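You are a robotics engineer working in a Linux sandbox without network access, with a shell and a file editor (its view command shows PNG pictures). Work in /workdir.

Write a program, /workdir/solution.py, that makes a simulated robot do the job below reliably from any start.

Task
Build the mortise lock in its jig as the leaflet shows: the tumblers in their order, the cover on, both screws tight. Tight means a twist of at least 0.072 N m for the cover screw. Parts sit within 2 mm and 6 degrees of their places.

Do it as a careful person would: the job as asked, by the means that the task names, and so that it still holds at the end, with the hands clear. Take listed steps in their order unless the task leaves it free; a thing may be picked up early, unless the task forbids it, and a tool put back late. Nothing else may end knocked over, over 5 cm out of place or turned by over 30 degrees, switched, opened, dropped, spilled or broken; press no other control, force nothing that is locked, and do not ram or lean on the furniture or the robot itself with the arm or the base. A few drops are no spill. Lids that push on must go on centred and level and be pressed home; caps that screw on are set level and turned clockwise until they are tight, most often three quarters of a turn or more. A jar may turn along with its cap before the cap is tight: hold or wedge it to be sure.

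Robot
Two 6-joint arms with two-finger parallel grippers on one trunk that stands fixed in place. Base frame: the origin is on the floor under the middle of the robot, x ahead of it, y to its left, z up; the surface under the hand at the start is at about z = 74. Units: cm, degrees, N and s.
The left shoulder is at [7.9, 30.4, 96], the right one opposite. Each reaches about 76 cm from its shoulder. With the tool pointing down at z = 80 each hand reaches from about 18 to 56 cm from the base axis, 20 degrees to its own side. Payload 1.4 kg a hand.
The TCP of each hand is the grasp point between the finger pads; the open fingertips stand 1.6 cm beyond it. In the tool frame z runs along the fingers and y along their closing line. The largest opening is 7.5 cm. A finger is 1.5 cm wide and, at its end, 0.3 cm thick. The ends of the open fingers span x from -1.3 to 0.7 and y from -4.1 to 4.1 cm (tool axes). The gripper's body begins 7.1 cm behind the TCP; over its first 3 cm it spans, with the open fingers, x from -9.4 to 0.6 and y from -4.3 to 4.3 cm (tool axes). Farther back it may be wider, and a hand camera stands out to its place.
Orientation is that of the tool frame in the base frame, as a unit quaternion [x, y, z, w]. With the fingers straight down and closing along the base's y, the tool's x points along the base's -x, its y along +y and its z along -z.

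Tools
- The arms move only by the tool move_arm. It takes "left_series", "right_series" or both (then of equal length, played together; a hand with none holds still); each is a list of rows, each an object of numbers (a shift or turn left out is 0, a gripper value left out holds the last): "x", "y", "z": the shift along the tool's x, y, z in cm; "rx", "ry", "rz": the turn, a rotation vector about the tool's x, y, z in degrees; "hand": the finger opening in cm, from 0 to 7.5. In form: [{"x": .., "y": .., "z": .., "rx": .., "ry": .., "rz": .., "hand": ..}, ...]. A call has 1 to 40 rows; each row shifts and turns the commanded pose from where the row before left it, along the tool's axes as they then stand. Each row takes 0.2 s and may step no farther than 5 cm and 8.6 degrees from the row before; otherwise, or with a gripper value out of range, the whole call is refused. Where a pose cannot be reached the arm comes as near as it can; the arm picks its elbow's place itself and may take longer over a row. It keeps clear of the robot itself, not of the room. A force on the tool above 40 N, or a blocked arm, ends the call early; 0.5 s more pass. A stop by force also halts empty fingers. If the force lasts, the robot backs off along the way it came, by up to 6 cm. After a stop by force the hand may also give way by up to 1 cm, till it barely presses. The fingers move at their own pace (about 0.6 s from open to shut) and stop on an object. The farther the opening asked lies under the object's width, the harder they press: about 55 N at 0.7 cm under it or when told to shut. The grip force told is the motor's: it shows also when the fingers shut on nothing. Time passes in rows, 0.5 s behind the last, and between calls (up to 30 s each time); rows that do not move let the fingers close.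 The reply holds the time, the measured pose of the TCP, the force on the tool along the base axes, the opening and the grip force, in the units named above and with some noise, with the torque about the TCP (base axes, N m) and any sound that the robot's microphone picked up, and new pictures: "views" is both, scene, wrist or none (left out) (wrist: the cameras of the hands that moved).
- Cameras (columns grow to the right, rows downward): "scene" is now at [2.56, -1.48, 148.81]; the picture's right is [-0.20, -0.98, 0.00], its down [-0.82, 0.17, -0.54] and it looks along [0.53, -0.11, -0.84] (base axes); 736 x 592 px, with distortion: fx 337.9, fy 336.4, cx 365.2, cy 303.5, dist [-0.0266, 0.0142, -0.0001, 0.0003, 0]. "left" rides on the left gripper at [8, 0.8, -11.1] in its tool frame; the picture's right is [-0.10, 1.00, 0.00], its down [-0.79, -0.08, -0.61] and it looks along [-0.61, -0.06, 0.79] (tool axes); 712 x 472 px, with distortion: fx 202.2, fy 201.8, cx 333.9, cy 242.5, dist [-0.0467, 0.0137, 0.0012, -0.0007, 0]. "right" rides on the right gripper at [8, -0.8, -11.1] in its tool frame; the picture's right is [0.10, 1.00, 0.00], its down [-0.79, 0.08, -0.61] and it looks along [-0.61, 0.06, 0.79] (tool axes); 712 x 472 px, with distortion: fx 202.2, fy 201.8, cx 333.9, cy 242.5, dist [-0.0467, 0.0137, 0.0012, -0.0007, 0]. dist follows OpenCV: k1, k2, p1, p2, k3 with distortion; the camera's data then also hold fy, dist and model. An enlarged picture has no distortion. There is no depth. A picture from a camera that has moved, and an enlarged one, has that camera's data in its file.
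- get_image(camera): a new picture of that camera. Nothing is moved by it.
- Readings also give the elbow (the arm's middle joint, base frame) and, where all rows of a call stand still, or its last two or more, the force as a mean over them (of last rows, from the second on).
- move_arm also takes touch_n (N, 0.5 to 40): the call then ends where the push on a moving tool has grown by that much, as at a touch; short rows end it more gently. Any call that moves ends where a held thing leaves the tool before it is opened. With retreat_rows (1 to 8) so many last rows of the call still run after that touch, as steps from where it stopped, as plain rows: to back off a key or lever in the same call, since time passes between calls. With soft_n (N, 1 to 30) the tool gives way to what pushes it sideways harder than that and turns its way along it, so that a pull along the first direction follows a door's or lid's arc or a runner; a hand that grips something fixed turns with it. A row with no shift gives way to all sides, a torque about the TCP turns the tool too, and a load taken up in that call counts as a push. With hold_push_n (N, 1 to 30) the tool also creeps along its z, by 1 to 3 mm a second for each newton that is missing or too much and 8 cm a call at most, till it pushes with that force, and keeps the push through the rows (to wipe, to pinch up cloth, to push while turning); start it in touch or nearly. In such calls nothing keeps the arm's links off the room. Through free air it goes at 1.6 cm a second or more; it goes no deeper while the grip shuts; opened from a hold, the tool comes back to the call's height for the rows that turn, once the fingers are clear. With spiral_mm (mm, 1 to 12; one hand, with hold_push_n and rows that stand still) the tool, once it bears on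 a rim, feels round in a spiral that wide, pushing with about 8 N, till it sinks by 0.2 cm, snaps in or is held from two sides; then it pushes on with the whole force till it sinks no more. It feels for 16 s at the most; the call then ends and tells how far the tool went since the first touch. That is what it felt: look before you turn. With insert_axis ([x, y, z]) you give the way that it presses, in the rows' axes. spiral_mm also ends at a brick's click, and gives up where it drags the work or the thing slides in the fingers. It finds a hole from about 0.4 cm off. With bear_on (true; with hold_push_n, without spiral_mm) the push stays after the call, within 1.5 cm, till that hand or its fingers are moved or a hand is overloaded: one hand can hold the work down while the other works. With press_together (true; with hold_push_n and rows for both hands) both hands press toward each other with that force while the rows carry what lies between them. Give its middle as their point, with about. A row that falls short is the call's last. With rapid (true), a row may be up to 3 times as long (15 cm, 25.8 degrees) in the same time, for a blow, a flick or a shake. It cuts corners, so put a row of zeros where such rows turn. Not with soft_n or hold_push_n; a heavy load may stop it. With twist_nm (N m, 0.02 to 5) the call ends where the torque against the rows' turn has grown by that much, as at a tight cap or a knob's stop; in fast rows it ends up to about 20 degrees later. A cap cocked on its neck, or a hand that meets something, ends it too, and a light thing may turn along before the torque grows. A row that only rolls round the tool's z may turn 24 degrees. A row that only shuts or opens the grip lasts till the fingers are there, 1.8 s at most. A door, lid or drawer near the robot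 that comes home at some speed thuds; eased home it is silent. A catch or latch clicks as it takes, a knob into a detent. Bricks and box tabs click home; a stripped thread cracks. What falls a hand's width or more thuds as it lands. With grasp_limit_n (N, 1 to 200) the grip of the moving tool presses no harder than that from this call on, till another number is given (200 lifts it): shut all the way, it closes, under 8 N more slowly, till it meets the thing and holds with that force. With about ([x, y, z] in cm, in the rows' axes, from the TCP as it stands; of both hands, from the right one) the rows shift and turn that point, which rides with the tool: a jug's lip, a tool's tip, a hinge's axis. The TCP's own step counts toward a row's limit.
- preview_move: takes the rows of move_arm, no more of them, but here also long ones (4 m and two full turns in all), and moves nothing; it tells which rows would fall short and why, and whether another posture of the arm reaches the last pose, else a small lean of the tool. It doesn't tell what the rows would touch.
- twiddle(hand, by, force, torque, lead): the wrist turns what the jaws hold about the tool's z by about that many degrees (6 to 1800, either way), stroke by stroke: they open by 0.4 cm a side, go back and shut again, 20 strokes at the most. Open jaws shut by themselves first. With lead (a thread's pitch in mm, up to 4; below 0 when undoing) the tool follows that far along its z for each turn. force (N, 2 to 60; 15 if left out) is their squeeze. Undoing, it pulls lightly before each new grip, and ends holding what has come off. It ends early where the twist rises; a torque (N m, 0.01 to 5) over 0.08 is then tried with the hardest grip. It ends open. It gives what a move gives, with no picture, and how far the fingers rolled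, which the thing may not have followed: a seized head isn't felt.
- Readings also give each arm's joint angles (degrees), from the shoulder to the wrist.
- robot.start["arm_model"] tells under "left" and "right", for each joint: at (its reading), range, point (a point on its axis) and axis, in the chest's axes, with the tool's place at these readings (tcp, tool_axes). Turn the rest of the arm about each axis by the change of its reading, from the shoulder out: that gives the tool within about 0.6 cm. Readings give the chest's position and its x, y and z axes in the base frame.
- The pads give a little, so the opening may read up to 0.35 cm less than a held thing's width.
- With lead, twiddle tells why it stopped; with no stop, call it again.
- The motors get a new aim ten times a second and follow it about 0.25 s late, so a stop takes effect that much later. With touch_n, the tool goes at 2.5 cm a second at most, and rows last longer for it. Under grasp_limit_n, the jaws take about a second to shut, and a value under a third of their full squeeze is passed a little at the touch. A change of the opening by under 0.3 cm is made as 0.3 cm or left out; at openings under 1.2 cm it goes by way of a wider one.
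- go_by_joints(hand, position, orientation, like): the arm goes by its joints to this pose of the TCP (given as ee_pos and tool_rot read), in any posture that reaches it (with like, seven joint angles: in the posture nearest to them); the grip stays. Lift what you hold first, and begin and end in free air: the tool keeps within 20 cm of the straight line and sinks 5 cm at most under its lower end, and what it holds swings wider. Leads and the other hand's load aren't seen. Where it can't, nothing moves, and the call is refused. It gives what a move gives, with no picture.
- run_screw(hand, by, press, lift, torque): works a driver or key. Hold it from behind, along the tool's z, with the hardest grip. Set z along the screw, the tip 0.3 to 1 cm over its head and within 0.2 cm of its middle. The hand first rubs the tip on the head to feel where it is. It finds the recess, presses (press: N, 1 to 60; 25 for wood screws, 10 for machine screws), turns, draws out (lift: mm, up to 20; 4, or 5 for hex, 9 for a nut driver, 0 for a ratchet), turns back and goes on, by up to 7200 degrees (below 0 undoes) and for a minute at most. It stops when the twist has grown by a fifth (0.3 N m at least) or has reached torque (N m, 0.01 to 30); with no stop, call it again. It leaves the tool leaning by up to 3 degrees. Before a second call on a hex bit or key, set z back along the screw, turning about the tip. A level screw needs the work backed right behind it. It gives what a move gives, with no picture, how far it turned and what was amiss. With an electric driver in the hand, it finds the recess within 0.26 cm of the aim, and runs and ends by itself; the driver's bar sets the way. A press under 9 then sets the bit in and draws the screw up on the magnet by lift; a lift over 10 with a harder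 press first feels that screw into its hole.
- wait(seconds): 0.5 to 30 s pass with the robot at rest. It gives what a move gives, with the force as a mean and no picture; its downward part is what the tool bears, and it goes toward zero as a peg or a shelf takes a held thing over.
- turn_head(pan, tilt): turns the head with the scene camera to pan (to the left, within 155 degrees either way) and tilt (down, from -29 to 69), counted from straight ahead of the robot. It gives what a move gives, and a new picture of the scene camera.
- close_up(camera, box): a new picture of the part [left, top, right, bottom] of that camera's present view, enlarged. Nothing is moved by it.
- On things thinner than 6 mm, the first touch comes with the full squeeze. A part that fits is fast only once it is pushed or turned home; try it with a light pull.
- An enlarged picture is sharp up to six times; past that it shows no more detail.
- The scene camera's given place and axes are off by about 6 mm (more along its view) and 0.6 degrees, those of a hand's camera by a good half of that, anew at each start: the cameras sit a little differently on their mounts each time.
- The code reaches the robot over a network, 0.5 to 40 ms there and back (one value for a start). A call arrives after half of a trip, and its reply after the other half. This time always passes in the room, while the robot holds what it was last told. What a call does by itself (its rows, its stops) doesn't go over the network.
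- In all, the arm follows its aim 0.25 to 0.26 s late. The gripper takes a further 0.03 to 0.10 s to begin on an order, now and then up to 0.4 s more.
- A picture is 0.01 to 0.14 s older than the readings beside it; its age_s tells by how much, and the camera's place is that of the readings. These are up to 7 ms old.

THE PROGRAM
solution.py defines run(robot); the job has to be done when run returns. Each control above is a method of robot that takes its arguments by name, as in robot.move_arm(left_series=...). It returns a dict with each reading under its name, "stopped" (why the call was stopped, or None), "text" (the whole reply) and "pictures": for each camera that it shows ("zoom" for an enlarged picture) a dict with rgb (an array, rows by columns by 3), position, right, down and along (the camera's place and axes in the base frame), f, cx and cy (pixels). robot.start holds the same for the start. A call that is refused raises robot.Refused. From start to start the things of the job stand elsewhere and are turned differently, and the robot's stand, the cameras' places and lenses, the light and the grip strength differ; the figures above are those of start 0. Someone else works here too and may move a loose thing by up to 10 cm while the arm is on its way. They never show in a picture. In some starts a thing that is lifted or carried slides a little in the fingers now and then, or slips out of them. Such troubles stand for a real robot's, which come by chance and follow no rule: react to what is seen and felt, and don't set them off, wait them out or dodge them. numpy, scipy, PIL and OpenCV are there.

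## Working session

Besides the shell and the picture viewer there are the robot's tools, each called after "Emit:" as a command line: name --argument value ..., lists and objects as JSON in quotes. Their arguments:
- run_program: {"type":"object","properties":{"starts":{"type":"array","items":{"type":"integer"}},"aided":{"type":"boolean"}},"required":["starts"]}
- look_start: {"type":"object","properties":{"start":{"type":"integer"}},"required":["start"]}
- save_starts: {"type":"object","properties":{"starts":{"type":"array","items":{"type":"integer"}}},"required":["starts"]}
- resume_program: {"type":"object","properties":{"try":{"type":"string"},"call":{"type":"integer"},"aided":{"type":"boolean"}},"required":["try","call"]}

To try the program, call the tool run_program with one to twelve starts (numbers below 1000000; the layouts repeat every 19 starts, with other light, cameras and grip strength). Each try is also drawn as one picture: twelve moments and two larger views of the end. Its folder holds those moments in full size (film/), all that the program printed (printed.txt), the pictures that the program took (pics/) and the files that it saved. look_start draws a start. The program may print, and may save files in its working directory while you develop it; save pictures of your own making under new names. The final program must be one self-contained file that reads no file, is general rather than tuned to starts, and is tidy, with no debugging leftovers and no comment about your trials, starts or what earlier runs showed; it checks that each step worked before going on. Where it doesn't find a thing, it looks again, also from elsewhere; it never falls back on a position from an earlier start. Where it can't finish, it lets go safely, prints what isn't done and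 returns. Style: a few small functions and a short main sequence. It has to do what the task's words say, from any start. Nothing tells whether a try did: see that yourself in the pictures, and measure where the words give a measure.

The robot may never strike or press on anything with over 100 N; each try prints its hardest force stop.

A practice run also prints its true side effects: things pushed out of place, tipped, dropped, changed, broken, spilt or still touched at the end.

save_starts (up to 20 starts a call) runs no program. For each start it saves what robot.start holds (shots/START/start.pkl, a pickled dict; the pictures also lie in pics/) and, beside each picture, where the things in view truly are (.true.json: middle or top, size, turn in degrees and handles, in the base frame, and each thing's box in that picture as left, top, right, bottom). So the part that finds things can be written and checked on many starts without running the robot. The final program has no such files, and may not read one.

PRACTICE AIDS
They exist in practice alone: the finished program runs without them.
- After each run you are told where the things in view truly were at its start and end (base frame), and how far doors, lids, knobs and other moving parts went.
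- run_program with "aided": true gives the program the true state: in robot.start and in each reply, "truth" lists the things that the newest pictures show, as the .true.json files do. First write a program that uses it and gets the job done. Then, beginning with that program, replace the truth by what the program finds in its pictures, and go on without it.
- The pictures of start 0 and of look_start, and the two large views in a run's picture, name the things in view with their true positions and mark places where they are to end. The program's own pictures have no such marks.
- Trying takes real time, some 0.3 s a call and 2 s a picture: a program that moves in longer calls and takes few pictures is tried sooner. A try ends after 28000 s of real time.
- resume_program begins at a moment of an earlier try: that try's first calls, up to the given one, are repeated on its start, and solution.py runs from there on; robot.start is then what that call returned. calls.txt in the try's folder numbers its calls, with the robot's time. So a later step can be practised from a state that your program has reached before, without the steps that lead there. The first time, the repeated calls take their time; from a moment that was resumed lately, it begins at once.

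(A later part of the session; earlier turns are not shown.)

```bash
cd /workdir; ls; ls dev runs; cat dev/v_geom.py
```

```text
dev
pics
runs
shots
solution.py
start0
dev:
an1.py
ba0.pkl
ba0.py
base0.py
cal.py
cal7.pkl
case.pkl
case2.pkl
case2.py
case_fit.py
k10.pkl
kin0.py
refine.py
sheet.py
t1.py
t2.py
t3.py
t_arm.py
t_col.py
tools.py
v_case.py
v_geom.py

runs:
002_start1
003_start0
004_start0
005_start7
006_start7
007_start10
007_start7
008_start7
009_start7
010_start7
import cv2
import numpy as np
from scipy.spatial import ConvexHull
from scipy.spatial.transform import Rotation


# ---------------------------------------------------------------- poses (4 x 4 matrices, cm and degrees)

def shift(x=0.0, y=0.0, z=0.0):
    T = np.eye(4)
    T[:3, 3] = x, y, z
    return T


def turn(x=0.0, y=0.0, z=0.0):
    T = np.eye(4)
    T[:3, :3] = cv2.Rodrigues(np.radians([x, y, z]).astype(float))[0]
    return T


def inv(T):
    U = np.eye(4)
    U[:3, :3] = T[:3, :3].T
    U[:3, 3] = -T[:3, :3].T @ T[:3, 3]
    return U


def apply(T, points):
    return np.asarray(points, float) @ T[:3, :3].T + T[:3, 3]


def rotvec(T):
    return Rotation.from_matrix(T[:3, :3]).as_rotvec(degrees=True)


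def as_pose(six):
    return shift(*six[:3]) @ turn(*six[3:])


def as_six(T):
    return np.r_[T[:3, 3], rotvec(T)]


def yaw_of(T):
    return np.degrees(np.arctan2(T[1, 0] - T[0, 1], T[0, 0] + T[1, 1]))


def wrap(angle):
    return (angle + 180) % 360 - 180


def norm(v):
    return float(np.linalg.norm(v))


# ---------------------------------------------------------------- shapes made of convex pieces

def box(x0, x1, y0, y1, z0, z1):
    return np.array([(x, y, z) for x in (x0, x1) for y in (y0, y1) for z in (z0, z1)], float)


def lathe(x, y, *rings, sides=24):
    """Upright round body through rings given as (radius, z)."""
    a = np.arange(sides) * 2 * np.pi / sides
    return np.vstack([np.c_[x + r * np.cos(a), y + r * np.sin(a), np.full(sides, z)] for r, z in rings])


def disc(x, y, r, z0, z1, sides=24):
    return lathe(x, y, (r, z0), (r, z1), sides=sides)


def rod(*rings, sides=16):
    """Round body along x through rings given as (radius, x)."""
    return lathe(0, 0, *rings, sides=sides)[:, [2, 0, 1]]


def plate(outline, z0, z1):
    return np.array([(x, y, z) for x, y in outline for z in (z0, z1)], float)


def hull(points):
    """Face planes of a convex piece, and its edges with the normals to either side."""
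    h = ConvexHull(points)
    ends, normals = [], []
    for i, (corners, others) in enumerate(zip(h.simplices, h.neighbors)):
        for k, j in enumerate(others):
            if i < j and h.equations[i, :3] @ h.equations[j, :3] < 0.9999:
                ends.append(np.delete(corners, k))
                normals.append((h.equations[i, :3], h.equations[j, :3]))
    return np.unique(h.equations.round(6), axis=0), np.array(ends), np.array(normals)


def ray_span(planes, points, eye):
    """The stretch of each sight line, from the point (0) to the eye (1), that lies inside a convex piece."""
    height = points @ planes[:, :3].T + planes[:, 3]
    slope = planes[:, :3] @ eye + planes[:, 3] - height
    t = -height / np.where(np.abs(slope) < 1e-9, 1e-9, slope)
    return np.where(slope < 0, t, 0).max(1).clip(0), np.where(slope >= 0, t, 1).min(1).clip(None, 1)


class Shape:
    """A rigid thing. Each piece is a cloud of corner points, or a tuple of such a cloud and the holes in it."""

    def __init__(self, *pieces):
        self.pieces, self.clouds = [], []
        corners, ends, normals, hollow = [], [], [], []
        for piece in pieces:
            clouds = piece if isinstance(piece, tuple) else (piece,)
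            self.clouds.append(clouds)
            self.pieces.append([])
            for k, cloud in enumerate(clouds):
                planes, e, n = hull(cloud)
                self.pieces[-1].append(planes)
                ends.append(e + sum(map(len, corners)))
                normals.append(n)
                hollow += [k > 0] * len(e)
                corners.append(cloud)
        self.corners, self.ends, self.normals = np.vstack(corners), np.vstack(ends), np.vstack(normals)
        self.hollow = np.array(hollow)
        self.crease = (self.normals[:, 0] * self.normals[:, 1]).sum(1) < 0.85
        self.middle = (self.corners.min(0) + self.corners.max(0)) / 2
        self.radius = np.linalg.norm(self.corners - self.middle, axis=1).max()

    def hides(self, points, eye, slack=0.03):
        """Which points (in the shape's frame) the shape hides from the eye."""
        hidden = np.zeros(len(points), bool)
        sight = eye - points
        reach = np.linalg.norm(sight, axis=1)
        sight /= reach[:, None]
        for (body, *holes), (cloud, *_) in zip(self.pieces, self.clouds):
            middle = cloud.mean(0)
            near = np.linalg.norm(np.cross(middle - points, sight), axis=1) < np.linalg.norm(cloud - middle, axis=1).max()
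            i = np.flatnonzero(near & ~hidden)
            if len(i):
                a, b = ray_span(body, points[i], eye)
                inside = (b - a).clip(0)
                for hole in holes:
                    c, d = ray_span(hole, points[i], eye)
                    inside -= (np.minimum(b, d) - np.maximum(a, c)).clip(0)
                hidden[i] = inside * reach[i] > slack
        return hidden

    def samples(self, eye, spacing):
        """Places on the edges that face the eye: corner numbers and the fraction between them."""
        a, b = self.corners[self.ends[:, 0]], self.corners[self.ends[:, 1]]
        facing = np.einsum('ekj,ej->ek', self.normals, eye - a) > 0
        shown = np.where(self.hollow, self.crease, (facing[:, 0] != facing[:, 1]) | self.crease & facing[:, 0])
        total = np.r_[0, np.cumsum(np.linalg.norm(b - a, axis=1) * shown)]
        along = np.arange(spacing / 2, total[-1], spacing)
        e = np.searchsorted(total, along) - 1
        return self.ends[e], ((along - total[e]) / (total[e + 1] - total[e]))[:, None]

    def edges(self, eye, spacing):
        """Visible edge points and their directions."""
        ends, t = self.samples(eye, spacing)
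        a, b = self.corners[ends[:, 0]], self.corners[ends[:, 1]]
        points = a + t * (b - a)
        seen = ~self.hides(points, eye)
        return points[seen], ((b - a) / np.linalg.norm(b - a, axis=1)[:, None])[seen]


# ---------------------------------------------------------------- pictures and edge fitting

class View:
    """An undistorted picture with its camera's pose."""

    def __init__(self, picture, pose=None):
        self.rgb = np.ascontiguousarray(picture['rgb'])
        self.f, self.centre = picture['f'], np.array([picture['cx'], picture['cy']])
        self.size = np.array(self.rgb.shape[1::-1])
        self.pose = camera_pose(picture) if pose is None else pose
        self.smooth = cv2.GaussianBlur(np.sqrt(self.rgb.astype(np.float32) + 12) * 16, (0, 0), 0.9)

    def pixels(self, points):
        v = apply(inv(self.pose), points)
        return v[..., :2] / np.maximum(v[..., 2:], 0.1) * self.f + self.centre

    def sight(self, pixels):
        flat = (np.asarray(pixels, float) - self.centre) / self.f
        return np.concatenate([flat, np.ones_like(flat[..., :1])], -1) @ self.pose[:3, :3].T

    def on_level(self, pixels, z):
        ray = self.sight(pixels)
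        return self.pose[:3, 3] + ray * (z - self.pose[2, 3]) / ray[..., 2:]

    def holds(self, pixels, margin=3):
        return ((pixels > margin) & (pixels < self.size - 1 - margin)).all(-1)

    def scale(self, point):
        """Pixels per cm at a point."""
        return self.f / max(apply(inv(self.pose), point)[2], 1.0)

    def steps(self, pixels, normals, reach):
        """Strength of the colour step at each whole offset along the normals."""
        offsets = np.arange(-reach - 1, reach + 2)
        line = pixels[:, None] + offsets[None, :, None] * normals[:, None]
        across = normals[:, None, ::-1] * [1, -1]
        profile = sum(cv2.remap(self.smooth, (line + k * across).astype(np.float32), None, cv2.INTER_LINEAR,
                                borderMode=cv2.BORDER_REPLICATE) for k in (-2, 0, 2)) / 3
        return np.linalg.norm(profile[:, 2:] - profile[:, :-2], axis=2) / 2


def camera_pose(picture):
    T = shift(*picture['position'])
    T[:3, :3] = Rotation.from_matrix(np.c_[picture['right'], picture['down'], picture['along']]).as_matrix()
    return T


def image_normals(view, points, directions):
    pixels = view.pixels(points)
    tangent = view.pixels(points + 0.01 * directions) - pixels
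    return pixels, tangent[:, ::-1] * [1, -1] / (np.linalg.norm(tangent, axis=1)[:, None] + 1e-9)


def edge_candidates(view, pixels, normals, reach, keep=5):
    """Offsets and strengths of the clearest picture edges across each model edge point."""
    step = view.steps(pixels, normals, reach)
    left, mid, right = step[:, :-2], step[:, 1:-1], step[:, 2:]
    offset = np.arange(1 - reach, reach) + (0.5 * (right - left) / np.maximum(2 * mid - left - right, 1e-6)).clip(-1, 1)
    strength = ((mid >= left) & (mid > right)) * mid ** 2 / (mid ** 2 + 25) * mid ** 0.25 / 2
    best = np.argsort(-strength, axis=1)[:, :keep]
    return np.take_along_axis(offset, best, 1), np.take_along_axis(strength, best, 1)


def visible_edges(view, items, blockers=(), spacing=5):
    """Edge points and directions (base frame) of placed shapes that the view shows past the blockers."""
    eye, points, directions = view.pose[:3, 3], [], []
    for shape, T in items:
        P, D = shape.edges(apply(inv(T), eye), spacing / view.scale(apply(T, shape.middle)))
        P, D = apply(T, P), D @ T[:3, :3].T
        seen = view.holds(view.pixels(P))
        for other, U in [*items, *blockers]:
            if other is not shape or U is not T:
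                seen[seen] = ~other.hides(apply(inv(U), P[seen]), apply(inv(U), eye))
        points.append(P[seen])
        directions.append(D[seen])
    return np.vstack(points), np.vstack(directions)


def edge_field(view, shrink):
    """Direction of the picture's edges, as doubled angles weighted by a saturating strength."""
    small = cv2.resize(view.smooth, None, fx=1 / shrink, fy=1 / shrink, interpolation=cv2.INTER_AREA)
    gx, gy = cv2.Sobel(small, -1, 1, 0) / 8, cv2.Sobel(small, -1, 0, 1) / 8
    xx, yy, xy = (gx * gx).sum(2), (gy * gy).sum(2), (gx * gy).sum(2)
    return cv2.GaussianBlur(np.dstack([xx - yy, 2 * xy]) / (xx + yy + 30)[..., None], (0, 0), 0.8)


def slide_match(field, shrink, pixels, normals, reach):
    """The best shift (pixels) of edge points over an edge field, and how well they then agree."""
    spots = np.round((pixels + 0.5) / shrink - 0.5).astype(int)
    low, r = spots.min(0), int(reach / shrink) + 1
    width, height = spots.max(0) - low + 1
    stamp = np.zeros((height, width, 2), np.float32)
    np.add.at(stamp, (spots[:, 1] - low[1], spots[:, 0] - low[0]),
              np.c_[normals[:, 0] ** 2 - normals[:, 1] ** 2, 2 * normals[:, 0] * normals[:, 1]])
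    area = cv2.warpAffine(field, np.array([[1.0, 0, r - low[0]], [0, 1, r - low[1]]]), (width + 2 * r, height + 2 * r),
                          flags=cv2.INTER_NEAREST)
    _, best, _, at = cv2.minMaxLoc(cv2.matchTemplate(area, stamp, cv2.TM_CCORR))
    return (np.array(at) - r) * shrink, best / len(pixels)


def search(view, items, reach, blockers=(), rolls=(0,), zooms=(1,)):
    """A rigid shift (base frame) that lays placed shapes onto the picture, within reach cm across the view."""
    P, D = visible_edges(view, items, blockers, 4)
    if len(P) < 12:
        return np.eye(4), 0.0
    middle, eye = P.mean(0), view.pose[:3, 3]
    scale, sight = view.scale(middle), (middle - eye) / norm(middle - eye)
    shrink = int(np.clip(round(scale / 22), 2, 4))
    field, best = edge_field(view, shrink), (-1, None)
    for roll in rolls:
        for zoom in zooms:
            M = shift(*(eye + (middle - eye) / zoom)) @ turn(*(sight * roll)) @ shift(*-middle)
            offset, score = slide_match(field, shrink, *image_normals(view, apply(M, P), D @ M[:3, :3].T), reach * scale)
            best = max(best, (score, shift(*view.pose[:3, :2] @ offset / scale / zoom) @ M), key=lambda b: b[0])
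    return best[1], best[0]


def fit(views, items, frame, slack, spread=4.0, blockers=(), expected=None):
    """Move placed shapes as one until their edges lie on the pictures' edges, starting about spread pixels off.

    slack is how far (three shifts, three turns, along the axes of frame) they may be from where they are
    expected. Returns the move (base frame), how well their edges are found (0 to 1), and the fit's covariance.
    """
    M, stiffness = np.eye(4), np.diag(1 / np.square(slack))
    expected = frame if expected is None else expected
    for wide, narrow in (spread, spread / 2), (spread / 2, 1.2), (1.5, 1.0):
        F, J, offset, strength = M @ frame, [], [], []
        for view in views:
            P, D = visible_edges(view, [(shape, M @ T) for shape, T in items], blockers)
            if len(P):
                pixels, normals = image_normals(view, P, D)
                G = np.stack([((view.pixels(P + axis * 1e-3) - pixels) * normals).sum(1) * 1e3 for axis in F[:3, :3].T], 1)
                J.append(np.c_[G, np.radians(np.cross(apply(inv(F), P), G))])
                o, s = edge_candidates(view, pixels, normals, int(2.5 * wide + 3))
                offset.append(o)
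                strength.append(s)
        if sum(map(len, J)) < 12:
            return M, 0.0, np.linalg.inv(stiffness)
        J, offset, strength, x = np.vstack(J), np.vstack(offset), np.vstack(strength), np.zeros(6)
        pull = stiffness @ as_six(inv(expected) @ F)
        for sigma in np.geomspace(wide, narrow, 14):
            like = strength * np.exp(-0.5 * ((offset - (J @ x)[:, None]) / sigma) ** 2)
            total = like.sum(1)
            w = total / (total + 0.35) / (1 + sigma) ** 2
            A = J.T @ (J * w[:, None]) + stiffness
            x = np.linalg.solve(A, J.T @ (w * (like * offset).sum(1) / (total + 1e-9)) - pull)
        M = F @ as_pose(x) @ inv(frame)
    return M, float(np.mean(total / (total + 0.1))), np.linalg.inv(A)
```

```bash
cd /workdir/dev; cat v_case.py t_arm.py t_col.py tools.py sheet.py cal.py
```

```text
# ---------------------------------------------------------------- the lock
# The lock's frame lies in the middle of the case's floor: x to the back wall, y to the latch end, z up.

def rounded(x0, x1, y0, y1, r):
    middles = (x1 - r, y1 - r), (x0 + r, y1 - r), (x0 + r, y0 + r), (x1 - r, y0 + r)
    return [(x + r * np.cos(a), y + r * np.sin(a))
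            for k, (x, y) in enumerate(middles) for a in np.linspace(k, k + 1, 4) * np.pi / 2]


def pocket(x, y, a, b, wall):
    return box(x - a - wall, x + a + wall, y - b - wall, y + b + wall, 0, 0.4), box(x - a, x + a, y - b, y + b, 0, 0.4)


def pin(x, y, r, height):
    return lathe(x, y, (r, 0), (r, height - 0.7 * r), (0.62 * r, height), sides=16)


SCREW_HOLES = (-3.8, 7.9), (3.8, -7.9)
CASE = Shape(
    box(-5.2, 4.9, -8.8, 8.8, -0.25, 0), box(4.65, 4.9, -8.8, 8.8, 0, 1.6),
    box(-4.9, 4.9, 8.55, 8.8, 0, 1.6), box(-4.9, 4.9, -8.8, -8.55, 0, 1.6),
    *[box(-4.9, -4.65, a, b, 0, 1.6) for a, b in ((-8.8, -6.35), (-2.85, 4.55), (7.05, 8.8))],
    *[box(-5.2, -4.9, a, b, -0.25, 1.83) for a, b in ((-11.8, -6.35), (-2.85, 4.55), (7.05, 11.8))],
    pocket(-2.7, 2.2, 1.45, 0.95, 0.2), pocket(-1.2, -7.4, 1.05, 0.55, 0.17),
    (disc(1, 1.6, 1.2, 0, 0.25), disc(1, 1.6, 0.86, 0, 0.25)),
    *[box(0.2, 1.15, y - 0.3, y + 0.3, 0, 0.7) for y in (5.1, 6.5)],
    *[box(2.2, 4.2, y - 0.15, y + 0.15, 0, 0.35) for y in (5.0, 6.6)],
    *[(disc(x, y, 0.55, 0, 1.62), disc(x, y, 0.23, 0.5, 1.62)) for x, y in SCREW_HOLES],
    pin(3.7, 7.8, 0.3, 2.25), pin(2.2, -4.6, 0.3, 2.25), pin(3.4, -1.2, 0.3, 1.6), pin(-2.4, -1, 0.3, 1.6),
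    *[pin(x, y, 0.145, 0.75) for x, y in ((-2.95, -2.2), (-1.85, -2.2), (2.85, 0.8), (3.95, 0.8))])
JIG = Shape(
    plate(rounded(-6.2, 6.2, -13.2, 13.2, 0.5), -1.05, -0.27), box(4.97, 5.77, -9.67, 9.67, -0.27, 0.5),
    *[box(-4, 5.77, s * 8.88, s * 9.67, -0.27, 0.5) for s in (-1, 1)],
    *[box(-6.02, -5.27, s * 8, s * 11.6, -0.27, 0.53) for s in (-1, 1)],
    *[disc(x, y, 0.38, -0.27, -0.07, 8) for x in (-2.5, 5) for y in (-11.8, 11.8)])
import pickle,time
DOWN=turn(y=180)
class Chain:
    def __init__(s,m,chest):
        k=[0,1,3,4,5,6]
        s.at,s.range,s.points,s.axes=(np.array(m[n],float)[k] for n in('at','range','point','axis'))
        s.points+=chest; s.axes/=np.linalg.norm(s.axes,axis=1)[:,None]
        s.tool=shift(*(np.array(m['tcp'])+chest)); s.tool[:3,:3]=Rotation.from_matrix(np.array(m['tool_axes']).T).as_matrix()
    def links(s,q):
        T=np.eye(4);out=[]
        for p,a,d in zip(s.points,s.axes,q-s.at):
            M=turn(*(a*d));M[:3,3]=p-M[:3,:3]@p;T=T@M;out.append(T)
        return np.array(out)
    def pose(s,q): return s.links(q)[-1]@s.tool
    def jac(s,q):
        L=s.links(q);T=L[-1]@s.tool
        a=np.einsum('nij,nj->ni',L[:,:3,:3],s.axes);p=np.einsum('nij,nj->ni',L[:,:3,:3],s.points)+L[:,:3,3]
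        return T,np.vstack([np.cross(a,T[:3,3]-p).T*np.pi/180,a.T]),a,p
    def solve(s,T,q):
        w=np.array([1,1,1,.35,.35,.35])
        for i in range(40):
            U,J,_,_=s.jac(q);e=np.r_[T[:3,3]-U[:3,3],rotvec(T@inv(U))]*w;J=J*w[:,None]
            if norm(e)<.002: return q
            d=J.T@np.linalg.solve(J@J.T+1e-4*np.eye(6),e)
            q=np.clip(q+d*min(1,20/abs(d).max()),s.range[:,0]+1.5,s.range[:,1]-1.5)
        return None
class Arm:
    def __init__(s,robot,side):
        s.robot,s.side=robot,side;s.chain=Chain(robot.start['arm_model'][side],np.array(robot.start['chest position']))
        s.note(robot.start);s.aim=s.T.copy()
    def note(s,r):
        s.r=r;s.T=shift(*r[s.side+'_ee_pos']);s.T[:3,:3]=Rotation.from_quat(r[s.side+'_tool_rot']).as_matrix()
        s.q=np.delete(r[s.side+'_joint angles'],2)
    def send(s,qs,**k):
        rows=[]
        for q in qs:
            T=s.chain.pose(q);rows.append(dict(zip(('x','y','z','rx','ry','rz'),map(float,as_six(inv(s.aim)@T)))));s.aim=T
        for i in range(0,len(rows),40): s.note(s.robot.move_arm(**{s.side+'_series':rows[i:i+40]},**k))
    def goto(s,T):
        q0=s.chain.solve(s.aim,s.q);q1=s.chain.solve(T,s.q)
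        if q1 is None: return False
        Ts=[s.chain.pose(q0+(q1-q0)*t) for t in np.linspace(0,1,9)]
        n=max(max(norm(a[:3,3]-b[:3,3])/4,norm(rotvec(inv(a)@b))/7) for a,b in zip(Ts,Ts[1:]))*8
        n=int(n*1.3)+2;t=np.arange(1,n+1)/n;t=.5*t+.5*t*t*(3-2*t)
        s.send([q0+(q1-q0)*u for u in t]+[q1]);return True
np.set_printoptions(suppress=True,linewidth=200,precision=2)
LOG=[]
def keep(p,tag,cam,r):
    LOG.append(dict(tag=tag,cam=cam,pic={k:v for k,v in p.items() if k!='rgb'},last={k:v for k,v in r.items() if k!='pictures'}))
    cv2.imwrite('p_%s.png'%tag,p['rgb'][...,::-1]); pickle.dump(LOG,open('log.pkl','wb'))
def zoom(a,P,rad,tag,maxmag=6):
    st=a.robot.start;c=st['pictures'][a.side];T0=shift(*st[a.side+'_ee_pos']);T0[:3,:3]=Rotation.from_quat(st[a.side+'_tool_rot']).as_matrix()
    C=a.T@inv(T0)@camera_pose(c);v=apply(inv(C),P);x,y=v[:2]/v[2];r2=x*x+y*y;d=1+c['dist'][0]*r2+c['dist'][1]*r2*r2
    H,W=c['rgb'].shape[:2];mag=np.clip(H/2/(rad*c['f']/v[2]),1.1,maxmag);h=np.array([W,H])/mag/2
    m=np.clip([c['cx']+c['f']*x*d,c['cy']+c['f']*y*d],h,[W,H]-h)
    p=a.robot.close_up(camera=a.side,box=[int(b) for b in np.r_[m-h,m+h]])['pictures']['zoom'];keep(p,tag,a.side,a.r)
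def tool(p,yaw,tilt): return shift(*p)@turn(z=yaw)@turn(y=-tilt)@DOWN
def settle(a,T):
    if not a.goto(T): return False
    e=a.T@inv(T)
    if norm(a.T[:3,3]-T[:3,3])>2: print('off',a.T[:3,3],T[:3,3],a.r['stopped']); a.aim=a.T.copy()
    return True
def scene(robot,pan,tilt,boxes,tag):
    r=robot.turn_head(pan=pan,tilt=tilt);keep(r['pictures']['scene'],tag,'scene',r)
    for i,b in enumerate(boxes): keep(robot.close_up(camera='scene',box=b)['pictures']['zoom'],tag+'_%d'%i,'scene',r)
import pickle,json,glob,os,sys,time
from v_geom import *
from sheet import sheet
np.set_printoptions(suppress=True,linewidth=200,precision=3)
def rd(n): return glob.glob('/workdir/runs/%03d_*'%n)[0]
def load(n):
    d=rd(n); out={}
    for e in pickle.load(open(d+'/log.pkl','rb')):
        p=dict(e['pic']); p['rgb']=cv2.imread(d+'/p_%s.png'%e['tag'])[...,::-1]; v=View(p); v.e=e; out[e['tag']]=v
    return out
def loadpic(f):
    p=json.load(open(f+'.json')); p['rgb']=cv2.imread(f+'.png')[...,::-1]; return View(p)
def rectify(v,T,z,x0,x1,y0,y1,s,grid=1):
    xs=np.arange(x1,x0,-1/s);ys=np.arange(y1,y0,-1/s)
    P=np.stack(np.broadcast_arrays(xs[:,None],ys[None],z),-1)
    im=cv2.remap(v.rgb,v.pixels(apply(T,P)).astype(np.float32),None,cv2.INTER_CUBIC)[...,::-1].copy()
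    o=im.copy()
    for x in np.arange(np.ceil(x0/grid)*grid,x1,grid):
        r=int(round((x1-x)*s));cv2.line(o,(0,r),(im.shape[1],r),(0,255,255),1);cv2.putText(im,'%g'%round(x,2),(0,r-2),0,.4,(0,0,255),1)
    for y in np.arange(np.ceil(y0/grid)*grid,y1,grid):
        c=int(round((y1-y)*s));cv2.line(o,(c,0),(c,im.shape[0]),(0,255,255),1);cv2.putText(im,'%g'%round(y,2),(c+2,10),0,.4,(0,0,255),1)
    return cv2.addWeighted(im,.75,o,.25,0)
def overlay(v,items,up=1,crop=None,sp=3):
    im=v.rgb[...,::-1].copy()
    if up!=1: im=cv2.resize(im,None,fx=up,fy=up,interpolation=cv2.INTER_CUBIC)
    allp=[]
    for k,(S,T) in enumerate(items):
        eye=apply(inv(T),v.pose[:3,3]); P,_=S.edges(eye,sp/up/v.scale(apply(T,S.middle))); px=v.pixels(apply(T,P)); px=px[v.holds(px,0)]; allp.append(px)
        q=np.round((px+.5)*up-.5).astype(int); im[q[:,1],q[:,0]]=[(0,0,255),(0,255,255),(255,0,255),(0,255,0)][k%4]
    if crop is not None and len(allp[0]):
        a=(np.maximum(allp[0].min(0)-crop,0)*up).astype(int);b=((allp[0].max(0)+crop)*up).astype(int); im=im[a[1]:b[1],a[0]:b[0]]
    return im

def match_edges(view, pixels, normals, spread):
    """Offset of the likeliest picture edge from each model edge point, and a weight for it."""
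    reach = int(2.5 * spread + 2)
    step = view.steps(pixels, normals, reach)
    left, mid, right = step[:, :-2], step[:, 1:-1], step[:, 2:]
    peak = (mid >= left) & (mid > right)
    offset = np.arange(1 - reach, reach) + (0.5 * (right - left) / np.maximum(2 * mid - left - right, 1e-6)).clip(-1, 1)
    score = peak * mid ** 2 / (mid ** 2 + 25) * mid ** 0.25 / 2 * np.exp(-0.5 * (offset / spread) ** 2)
    best = score.argmax(1)
    rows = np.arange(len(best))
    return offset[rows, best], score[rows, best]


#!/usr/bin/env python3
import sys,cv2,numpy as np
def sheet(ims,out,cols=2,w=None,labels=None):
    ims=[cv2.imread(i) if isinstance(i,str) else i for i in ims]
    if w: ims=[cv2.resize(m,(w,int(m.shape[0]*w/m.shape[1])),interpolation=cv2.INTER_AREA) for m in ims]
    H=max(m.shape[0] for m in ims);W=max(m.shape[1] for m in ims)
    S=np.zeros((H*((len(ims)+cols-1)//cols),W*min(cols,len(ims)),3),np.uint8)
    for i,m in enumerate(ims):
        S[(i//cols)*H:(i//cols)*H+m.shape[0],(i%cols)*W:(i%cols)*W+m.shape[1]]=m
        if labels: cv2.putText(S,str(labels[i]),((i%cols)*W+4,(i//cols)*H+14),0,.45,(0,255,255),1,cv2.LINE_AA)
    cv2.imwrite(out,S)
if __name__=='__main__':
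    a=sys.argv[1:]; sheet(a[2:],'/tmp/a.png',int(a[0]),int(a[1]) or None,[x.split('/')[-1][:-4] for x in a[2:]])
from tools import *
from scipy.optimize import least_squares
exec(open('t_arm.py').read())
st=pickle.load(open('../shots/7/start.pkl','rb'));V=load(10);K=pickle.load(open('k10.pkl','rb'));T0=shift(50.55,-5,75.05);CAL={}
def torques(ch,q):
    L=ch.links(q);T,J,a,p=ch.jac(q)
    com=[p[0],(p[1]+p[2])/2,(p[2]+p[3])/2,(p[3]+p[4])/2,p[5],apply(T,[-3.5,0,-11])];m=[0,1.4,1.0,.45,.4,.75]
    return np.array([sum(m[k]*a[j]@np.cross(com[k]-p[j],[0,0,-.0981]) for k in range(j,6)) for j in range(6)])
def model(ch,q,Tcam,x):
    tq=torques(ch,q);dq=x[:6]+x[6:12]*tq+x[12:18]*np.tanh(tq/.05)
    return ch.pose(q+dq)@inv(ch.pose(q))@Tcam@as_pose(x[18:24])
if __name__=='__main__':
  for side in('right','left'):
    ch=Chain(st['arm_model'][side],np.array(st['chest position']));D=[]
    for k,T in K.items():
        if k[1]==side[0]: D.append((np.delete(V[k].e['last'][side+'_joint angles'],2),V[k].pose,inv(T)@V[k].pose))
    print(np.array([torques(ch,d[0]) for d in D[:3]]))
    for name,sig in(('offs',[2]*6+[1e-4]*12),('offs+k',[2]*6+[1]*6+[1e-4]*6),('all',[2]*6+[1]*6+[.5]*6)):
        sig=np.array(sig+[.3]*3+[.4]*3+[.1,.1,.03,.01,.01,.1])
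        def res(x): return np.array([as_six(inv(model(ch,q,Tc,x)@shift(z=14))@T0@as_pose(x[24:])@Tm@shift(z=14)) for q,Tc,Tm in D])
        s=least_squares(lambda x:np.r_[(res(x)/[.05,.05,.05,.2,.2,.2]).ravel(),x/sig],np.zeros(30))
        print(side,name,'rms',res(s.x).std(0));
        if name=='offs+k': CAL[side]=s.x
        if name!='offs': print(s.x.reshape(-1,6).round(2))
  pickle.dump(CAL,open('cal7.pkl','wb'))
```

View /workdir/start0/pics/000_scene.png

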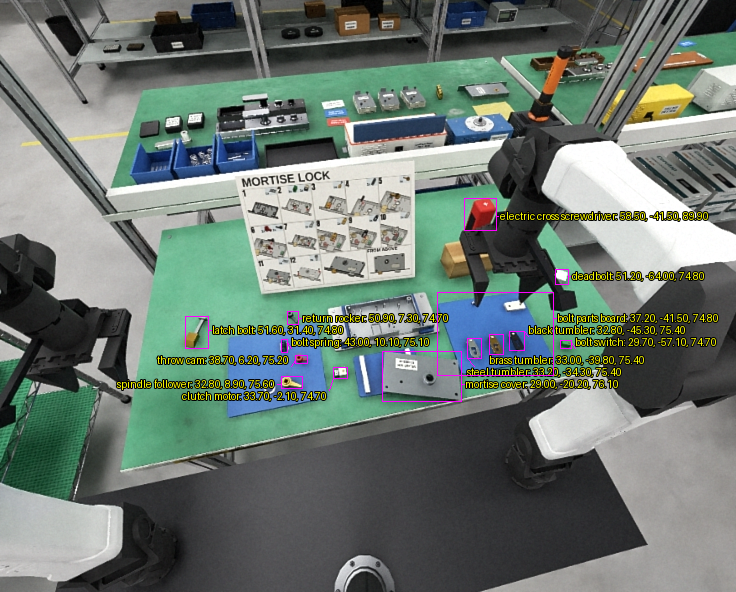

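```bash
cd /workdir; ls runs/010_start7 | tr '\n' ' '; ls runs/004_start0 | tr '\n' ' '; cat dev/refine.py; cat dev/case2.py | head -60; cat shots/7/pics/*scene*.true.json | head -c 1500
```

```text
calls.txt film film.png log.pkl p_black_tumbler0.png p_black_tumbler1.png p_black_tumbler2.png p_black_tumbler3.png p_black_tumbler4.png p_bolt_spring0.png p_bolt_spring1.png p_bolt_spring2.png p_bolt_spring3.png p_bolt_spring4.png p_bolt_switch0.png p_bolt_switch1.png p_bolt_switch2.png p_bolt_switch3.png p_bolt_switch4.png p_brass_tumbler0.png p_brass_tumbler1.png p_brass_tumbler2.png p_brass_tumbler3.png p_brass_tumbler4.png p_clutch_motor0.png p_clutch_motor1.png p_clutch_motor2.png p_clutch_motor3.png p_clutch_motor4.png p_clutch_motor5.png p_cover_screw0.png p_cover_screw1.png p_cover_screw2.png p_cover_screw3.png p_cover_screw4.png p_deadbolt0.png p_deadbolt2.png p_deadbolt3.png p_deadbolt4.png p_kl0.png p_kl1.png p_kl10.png p_kl11.png p_kl12.png p_kl13.png p_kl14.png p_kl15.png p_kl16.png p_kl17.png p_kl18.png p_kl19.png p_kl2.png p_kl20.png p_kl21.png p_kl22.png p_kl23.png p_kl3.png p_kl4.png p_kl5.png p_kl6.png p_kl7.png p_kl8.png p_kl9.png p_kr0.png p_kr1.png p_kr10.png p_kr11.png p_kr12.png p_kr13.png p_kr14.png p_kr15.png p_kr16.png p_kr17.png p_kr18.png p_kr19.png p_kr2.png p_kr20.png p_kr21.png p_kr22.png p_kr23.png p_kr3.png p_kr4.png p_kr5.png p_kr6.png p_kr7.png p_kr8.png p_kr9.png p_latch_bolt0.png p_latch_bolt1.png p_latch_bolt2.png p_latch_bolt3.png p_latch_bolt4.png p_mortise_cover0.png p_mortise_cover1.png p_mortise_cover2.png p_mortise_cover3.png p_mortise_cover4.png p_return_rocker0.png p_return_rocker1.png p_return_rocker2.png p_return_rocker3.png p_return_rocker4.png p_spindle_follower0.png p_spindle_follower1.png p_spindle_follower2.png p_spindle_follower3.png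 p_spindle_follower4.png p_spindle_follower5.png p_steel_tumbler0.png p_steel_tumbler1.png p_steel_tumbler2.png p_steel_tumbler3.png p_steel_tumbler4.png p_throw_cam0.png p_throw_cam1.png p_throw_cam2.png p_throw_cam3.png p_throw_cam4.png pics printed.txt solution.py calls.txt film film.png pics printed.txt solution.py z_cover.png z_drv.png z_jig.png z_l1.png z_l2.png z_l3.png z_l4.png z_leaf.png z_left.png z_right.png from tools import *
def corners_of(pieces): return np.vstack([c for p in pieces for c in (p if isinstance(p,tuple) else (p,))])
def refine(build,par,free,groups,spreads,prior=(2,5),psig=.3,verbose=True,mask=None,spacing=5,fixed=()):
    """groups: list of [T(object in view base), [views]]; refines T's and par in place"""
    p0={k:par[k] for k in free}; T0=[g[0].copy() for g in groups]; n=len(free)
    for spread in spreads:
        S=Shape(*build(par)); dV=[]
        for k in free:
            q=dict(par);q[k]+=1e-3; dV.append((corners_of(build(q))-S.corners)/1e-3)
        dV=np.array(dV).reshape(n,len(S.corners),3)
        rows=[];rs=[];ws=[]
        for gi,(T,views) in enumerate(groups):
            for v in views:
                eye=apply(inv(T),v.pose[:3,3]); e,t=S.samples(eye,spacing/v.scale(apply(T,S.middle)))
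                a,b=S.corners[e[:,0]],S.corners[e[:,1]];P=a+t*(b-a);W=apply(T,P)
                ok=v.holds(v.pixels(W),6)
                if mask: ok&=~mask(v,W)
                ok[ok]&=~S.hides(P[ok],eye)
                if ok.sum()<3: continue
                e,t,P,W,d=e[ok],t[ok],P[ok],W[ok],((b-a)/np.linalg.norm(b-a,axis=1)[:,None])[ok]
                px,nr=image_normals(v,W,d@T[:3,:3].T); off,w=match_edges(v,px,nr,spread)
                G=np.stack([((v.pixels(W+1e-3*T[:3,k])-px)*nr).sum(1)/1e-3 for k in range(3)],1)
                J=np.zeros((len(P),n+6*len(groups)))
                J[:,:n]=np.einsum('pk,npk->pn',G,dV[:,e[:,0]]*(1-t)+dV[:,e[:,1]]*t)
                J[:,n+6*gi:n+6*gi+6]=np.c_[G,np.cross(P,G)*np.pi/180]
                rows.append(J);rs.append(off);ws.append(w)
        J=np.vstack(rows);r=np.concatenate(rs);w=np.concatenate(ws)
        lam=np.r_[np.full(n,1/psig**2),np.tile(np.repeat([1/prior[0]**2,1/prior[1]**2],3),len(groups))]*spread**2*4
        for gi in fixed: lam[n+6*gi:n+6*gi+6]=1e10
        cur=np.r_[[par[k]-p0[k] for k in free],np.concatenate([as_six(inv(a)@g[0]) for a,g in zip(T0,groups)])]
        x=np.zeros(len(lam))
        for it in range(4):
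            ww=w/(1+((r-J@x)/(.5*spread+.3))**2); A=J.T@(J*ww[:,None])+np.diag(lam)
            x=np.linalg.solve(A,J.T@(ww*r)-lam*cur)
        for k,d in zip(free,x): par[k]+=d
        for gi,g in enumerate(groups): g[0]=g[0]@as_pose(x[n+6*gi:n+6*gi+6])
    sd=np.sqrt(np.diag(np.linalg.inv(A)))[:n]*2
    if verbose: print('n',len(r),'meanw %.3f'%w.mean(),'  '.join('%s=%.3f(%d)'%(k,par[k],1000*s) for k,s in zip(free,sd)))
    return Shape(*build(par))
from refine import *
from types import SimpleNamespace as NS
import case_fit
def bev(x0,x1,y0,y1,z0,z1,cx0,cx1,cy0,cy1,cz):
    return np.vstack([box(x0,x1,y0,y1,z0,z1-cz),box(x0+cx0,x1-cx1,y0+cy0,y1-cy1,z1,z1)[::2]])
def frame(x,y,a,b,w,h): return (box(x-a-w,x+a+w,y-b-w,y+b+w,0,h),box(x-a,x+a,y-b,y+b,0,h))
def pin(x,y,r,h,rt,c): return lathe(x,y,(r,0),(r,h-c),(rt,h),sides=16)
def rounded(x0,x1,y0,y1,r,n=4):
    return [(x+r*np.cos(a),y+r*np.sin(a)) for k,(x,y) in enumerate([(x1-r,y1-r),(x0+r,y1-r),(x0+r,y0+r),(x1-r,y0+r)]) for a in np.linspace(k,k+1,n)*np.pi/2]
def build(q):
    p=NS(**q);H=p.H;t=p.t;X=p.X;Y=8.8
    P=[box(X-t,X,-Y,Y,0,H),box(-X,X,Y-t,Y,0,H),box(-X,X,-Y,t-Y,0,H),box(p.fx,X,-Y,Y,p.b,0)]
    for y0,y1,e0,e1,c0,c1 in((-Y,p.d0,-p.fl,p.d0,0,p.c),(p.d1,p.l0,p.d1,p.l0,p.c,p.c),(p.l1,Y,p.l1,p.fl,p.c,0)):
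        P+=[bev(-X,t-X,y0,y1,0,H,0,0,c0,c1,.1),bev(p.fx,-X,e0,e1,p.b,p.FH,p.fc,0,c0,c1,p.fc)]
    P+=[frame(p.mx,p.my,p.ma,p.mb,p.mw,p.mh),frame(p.sx,p.sy,p.sa,p.sb,p.sw,p.sh)]
    P+=[(disc(p.hx,p.hy,p.hR,0,p.hh),disc(p.hx,p.hy,p.hr,0,p.hh))]
    for s in(-1,1):
        P+=[box(p.bx0,p.bx1,p.ly+s*p.by0,p.ly+s*p.by1,0,p.bh),box(p.rx0,p.rx1,p.ly+s*p.ry0,p.ly+s*p.ry1,0,p.rh)]
        P+=[(disc(s*p.ax,-s*p.ay,p.aR,0,p.aH),disc(s*p.ax,-s*p.ay,p.ar,.5,p.aH))]
    P+=[pin(p.Dx,p.Dy,p.Dr,p.Dh,p.Dt,p.Dc),pin(p.Tx,p.Ty,p.Tr,p.Th,p.Tt,p.Dc),pin(p.Rx,p.Ry,p.Rr,p.Rh,p.Rt,p.Rc),pin(p.Cx,p.Cy,p.Rr,p.Rh,p.Rt,p.Rc)]
    P+=[pin(x,y,p.sr,p.ph,p.st,.1) for x,y in((p.s1x,p.s1y),(p.s2x,p.s1y),(p.s3x,p.s3y),(p.s4x,p.s3y))]
    P+=[plate(rounded(p.jx0,p.jx1,-p.jy,p.jy,.5),p.jb,p.b),box(p.kx1-.8,p.kx1,-p.ky1,p.ky1,p.b,p.kh)]
    for s in(-1,1):
        P+=[box(p.kx0,p.kx1,s*p.ky0,s*p.ky1,p.b,p.kh),bev(p.nx0,p.nx1,s*p.ny0,s*p.ny1,p.b,p.nh,p.nc,0,s*p.nc,s*p.nc,p.nc)]
        P+=[disc(x,s*p.Jy,p.Jr,p.b,p.Jh,8) for x in(p.Jx0,p.Jx1)]
    return P
def dark(v,W):
    if not hasattr(v,'dark'):
        m=(v.rgb.max(2)<48).astype(np.uint8);m=cv2.morphologyEx(m,cv2.MORPH_OPEN,np.ones((15,15)));v.dark=cv2.dilate(m,np.ones((13,13)))
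    p=np.clip(v.pixels(W).round().astype(int),0,v.size-1);return v.dark[p[:,1],p[:,0]]>0
if __name__=='__main__':
    par,Ts=pickle.load(open('case.pkl','rb'))
    par.update(X=4.9,t=.2,H=1.6,aH=1.6,b=-.2,c=.1,fc=.05,FH=1.8,fl=11.8,fx=-5.2,jx0=-6.2,jx1=6.,jy=13.1,jb=-1.,kx0=-4.2,kx1=5.75,ky0=8.85,ky1=9.65,kh=.7,nx0=-6.05,nx1=-5.25,ny0=8,ny1=11.7,nh=.5,nc=.1,Jy=11.8,Jr=.45,Jh=0.05,Jx0=-2.55,Jx1=4.9)
    V=load(6);groups=[[T,[V[a+g] for a in('c','cl','cr')]] for g,T in zip('0235',Ts)]
    V=load(10);K=pickle.load(open('k10.pkl','rb'));groups+=[[K[k],[V[k]]] for k in K]
    groups.append([as_pose([44.12,-14.626,74.489,-0.63,-0.254,-0.319]),[loadpic(rd(4)+'/pics/006_zoom')]])
    new=[k for k in par if k[0] in'jknJ' or k in('FH','fl','fx','b')]
    refine(build,par,new,groups,[5,4,4,3],mask=dark,spacing=8)
    S=refine(build,par,list(par),groups,[3,3,2.5,2,2,1.5,1.5,1.2,1.2],mask=dark,spacing=8)
    pickle.dump((par,[g[0] for g in groups]),open('case2.pkl','wb'))
    sheet([overlay(groups[g][1][0],[(S,groups[g][0])],2,sp=5)[:700,200:1200] for g in(-3,7)],'/tmp/a.png',1)
{"time_s": 0.0, "things": [{"name": "latch bolt", "centre": [61.3, 26.9, 74.8], "size": [2.4, 8.1, 1.5], "yaw": 165.0, "tilt": 0, "foot_top_z": [74.0, 75.5], "box": [217, 293, 252, 308]}, {"name": "bolt spring", "centre": [48.0, 20.1, 75.1], "size": [1.2, 2.8, 1.2], "yaw": -90.0, "tilt": 9, "foot_top_z": [74.4, 75.8], "box": [253, 339, 259, 352]}, {"name": "spindle follower", "centre": [31.9, 24.2, 75.1], "size": [4.7, 2.3, 2.2], "yaw": 69.0, "tilt": 0, "foot_top_z": [74.0, 76.1], "box": [214, 409, 238, 422]}, {"name": "return rocker", "centre": [39.2, 42.2, 74.7], "size": [3.7, 1.5, 1.5], "yaw": -121.0, "tilt": 0, "foot_top_z": [74.0, 75.5], "box": [138, 383, 154, 395]}, {"name": "throw cam", "centre": [54.4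, 38.9, 74.7], "size": [2.6, 1.6, 1.5], "yaw": -45.0, "tilt": 0, "foot_top_z": [74.0, 75.5], "box": [170, 322, 184, 332]}, {"name": "clutch motor", "centre": [30.0, 9.3, 74.7], "size": [1.8, 2.8, 1.4], "yaw": 163.0, "tilt": 0, "foot_top_z": [74.0, 75.4], "box": [295, 416, 311, 431]}, {"name": "deadbolt", "centre": [52.7, -26.9, 75.2], "size": [3.4, 9.8, 1.5], "yaw": -170.0, "tilt": 0, "foot_top_z": [74.5, 76.0], "box": [440, 310, 485, 329]}, {"name": "brass tumbler", "centre": [38.7, -31.5, 75.4], "size": [2.2, 5.2, 0.3], "yaw": -90.0, "tilt": 0, "foot_top_z": [75.3, 75.6], "box": [493, 359, 507, 382]}, {"name": "black tumbler", "centre": [38.7, -37.0, 75.4], "size": [2.2, 5.2, 0.3], "yaw": -90.0, "tilt": 0, "foot_top_z": [75.3, 75.6], "box": [518, 358, 533, 380]}, {"name
```

```bash
cd /workdir/runs/010_start7; python3 ../../dev/sheet.py 3 600 p_latch_bolt*.png; cp /tmp/a.png /tmp/b.png; python3 ../../dev/sheet.py 3 600 p_deadbolt*.png p_bolt_spring[0-1].png
```

```text
(no output)
```

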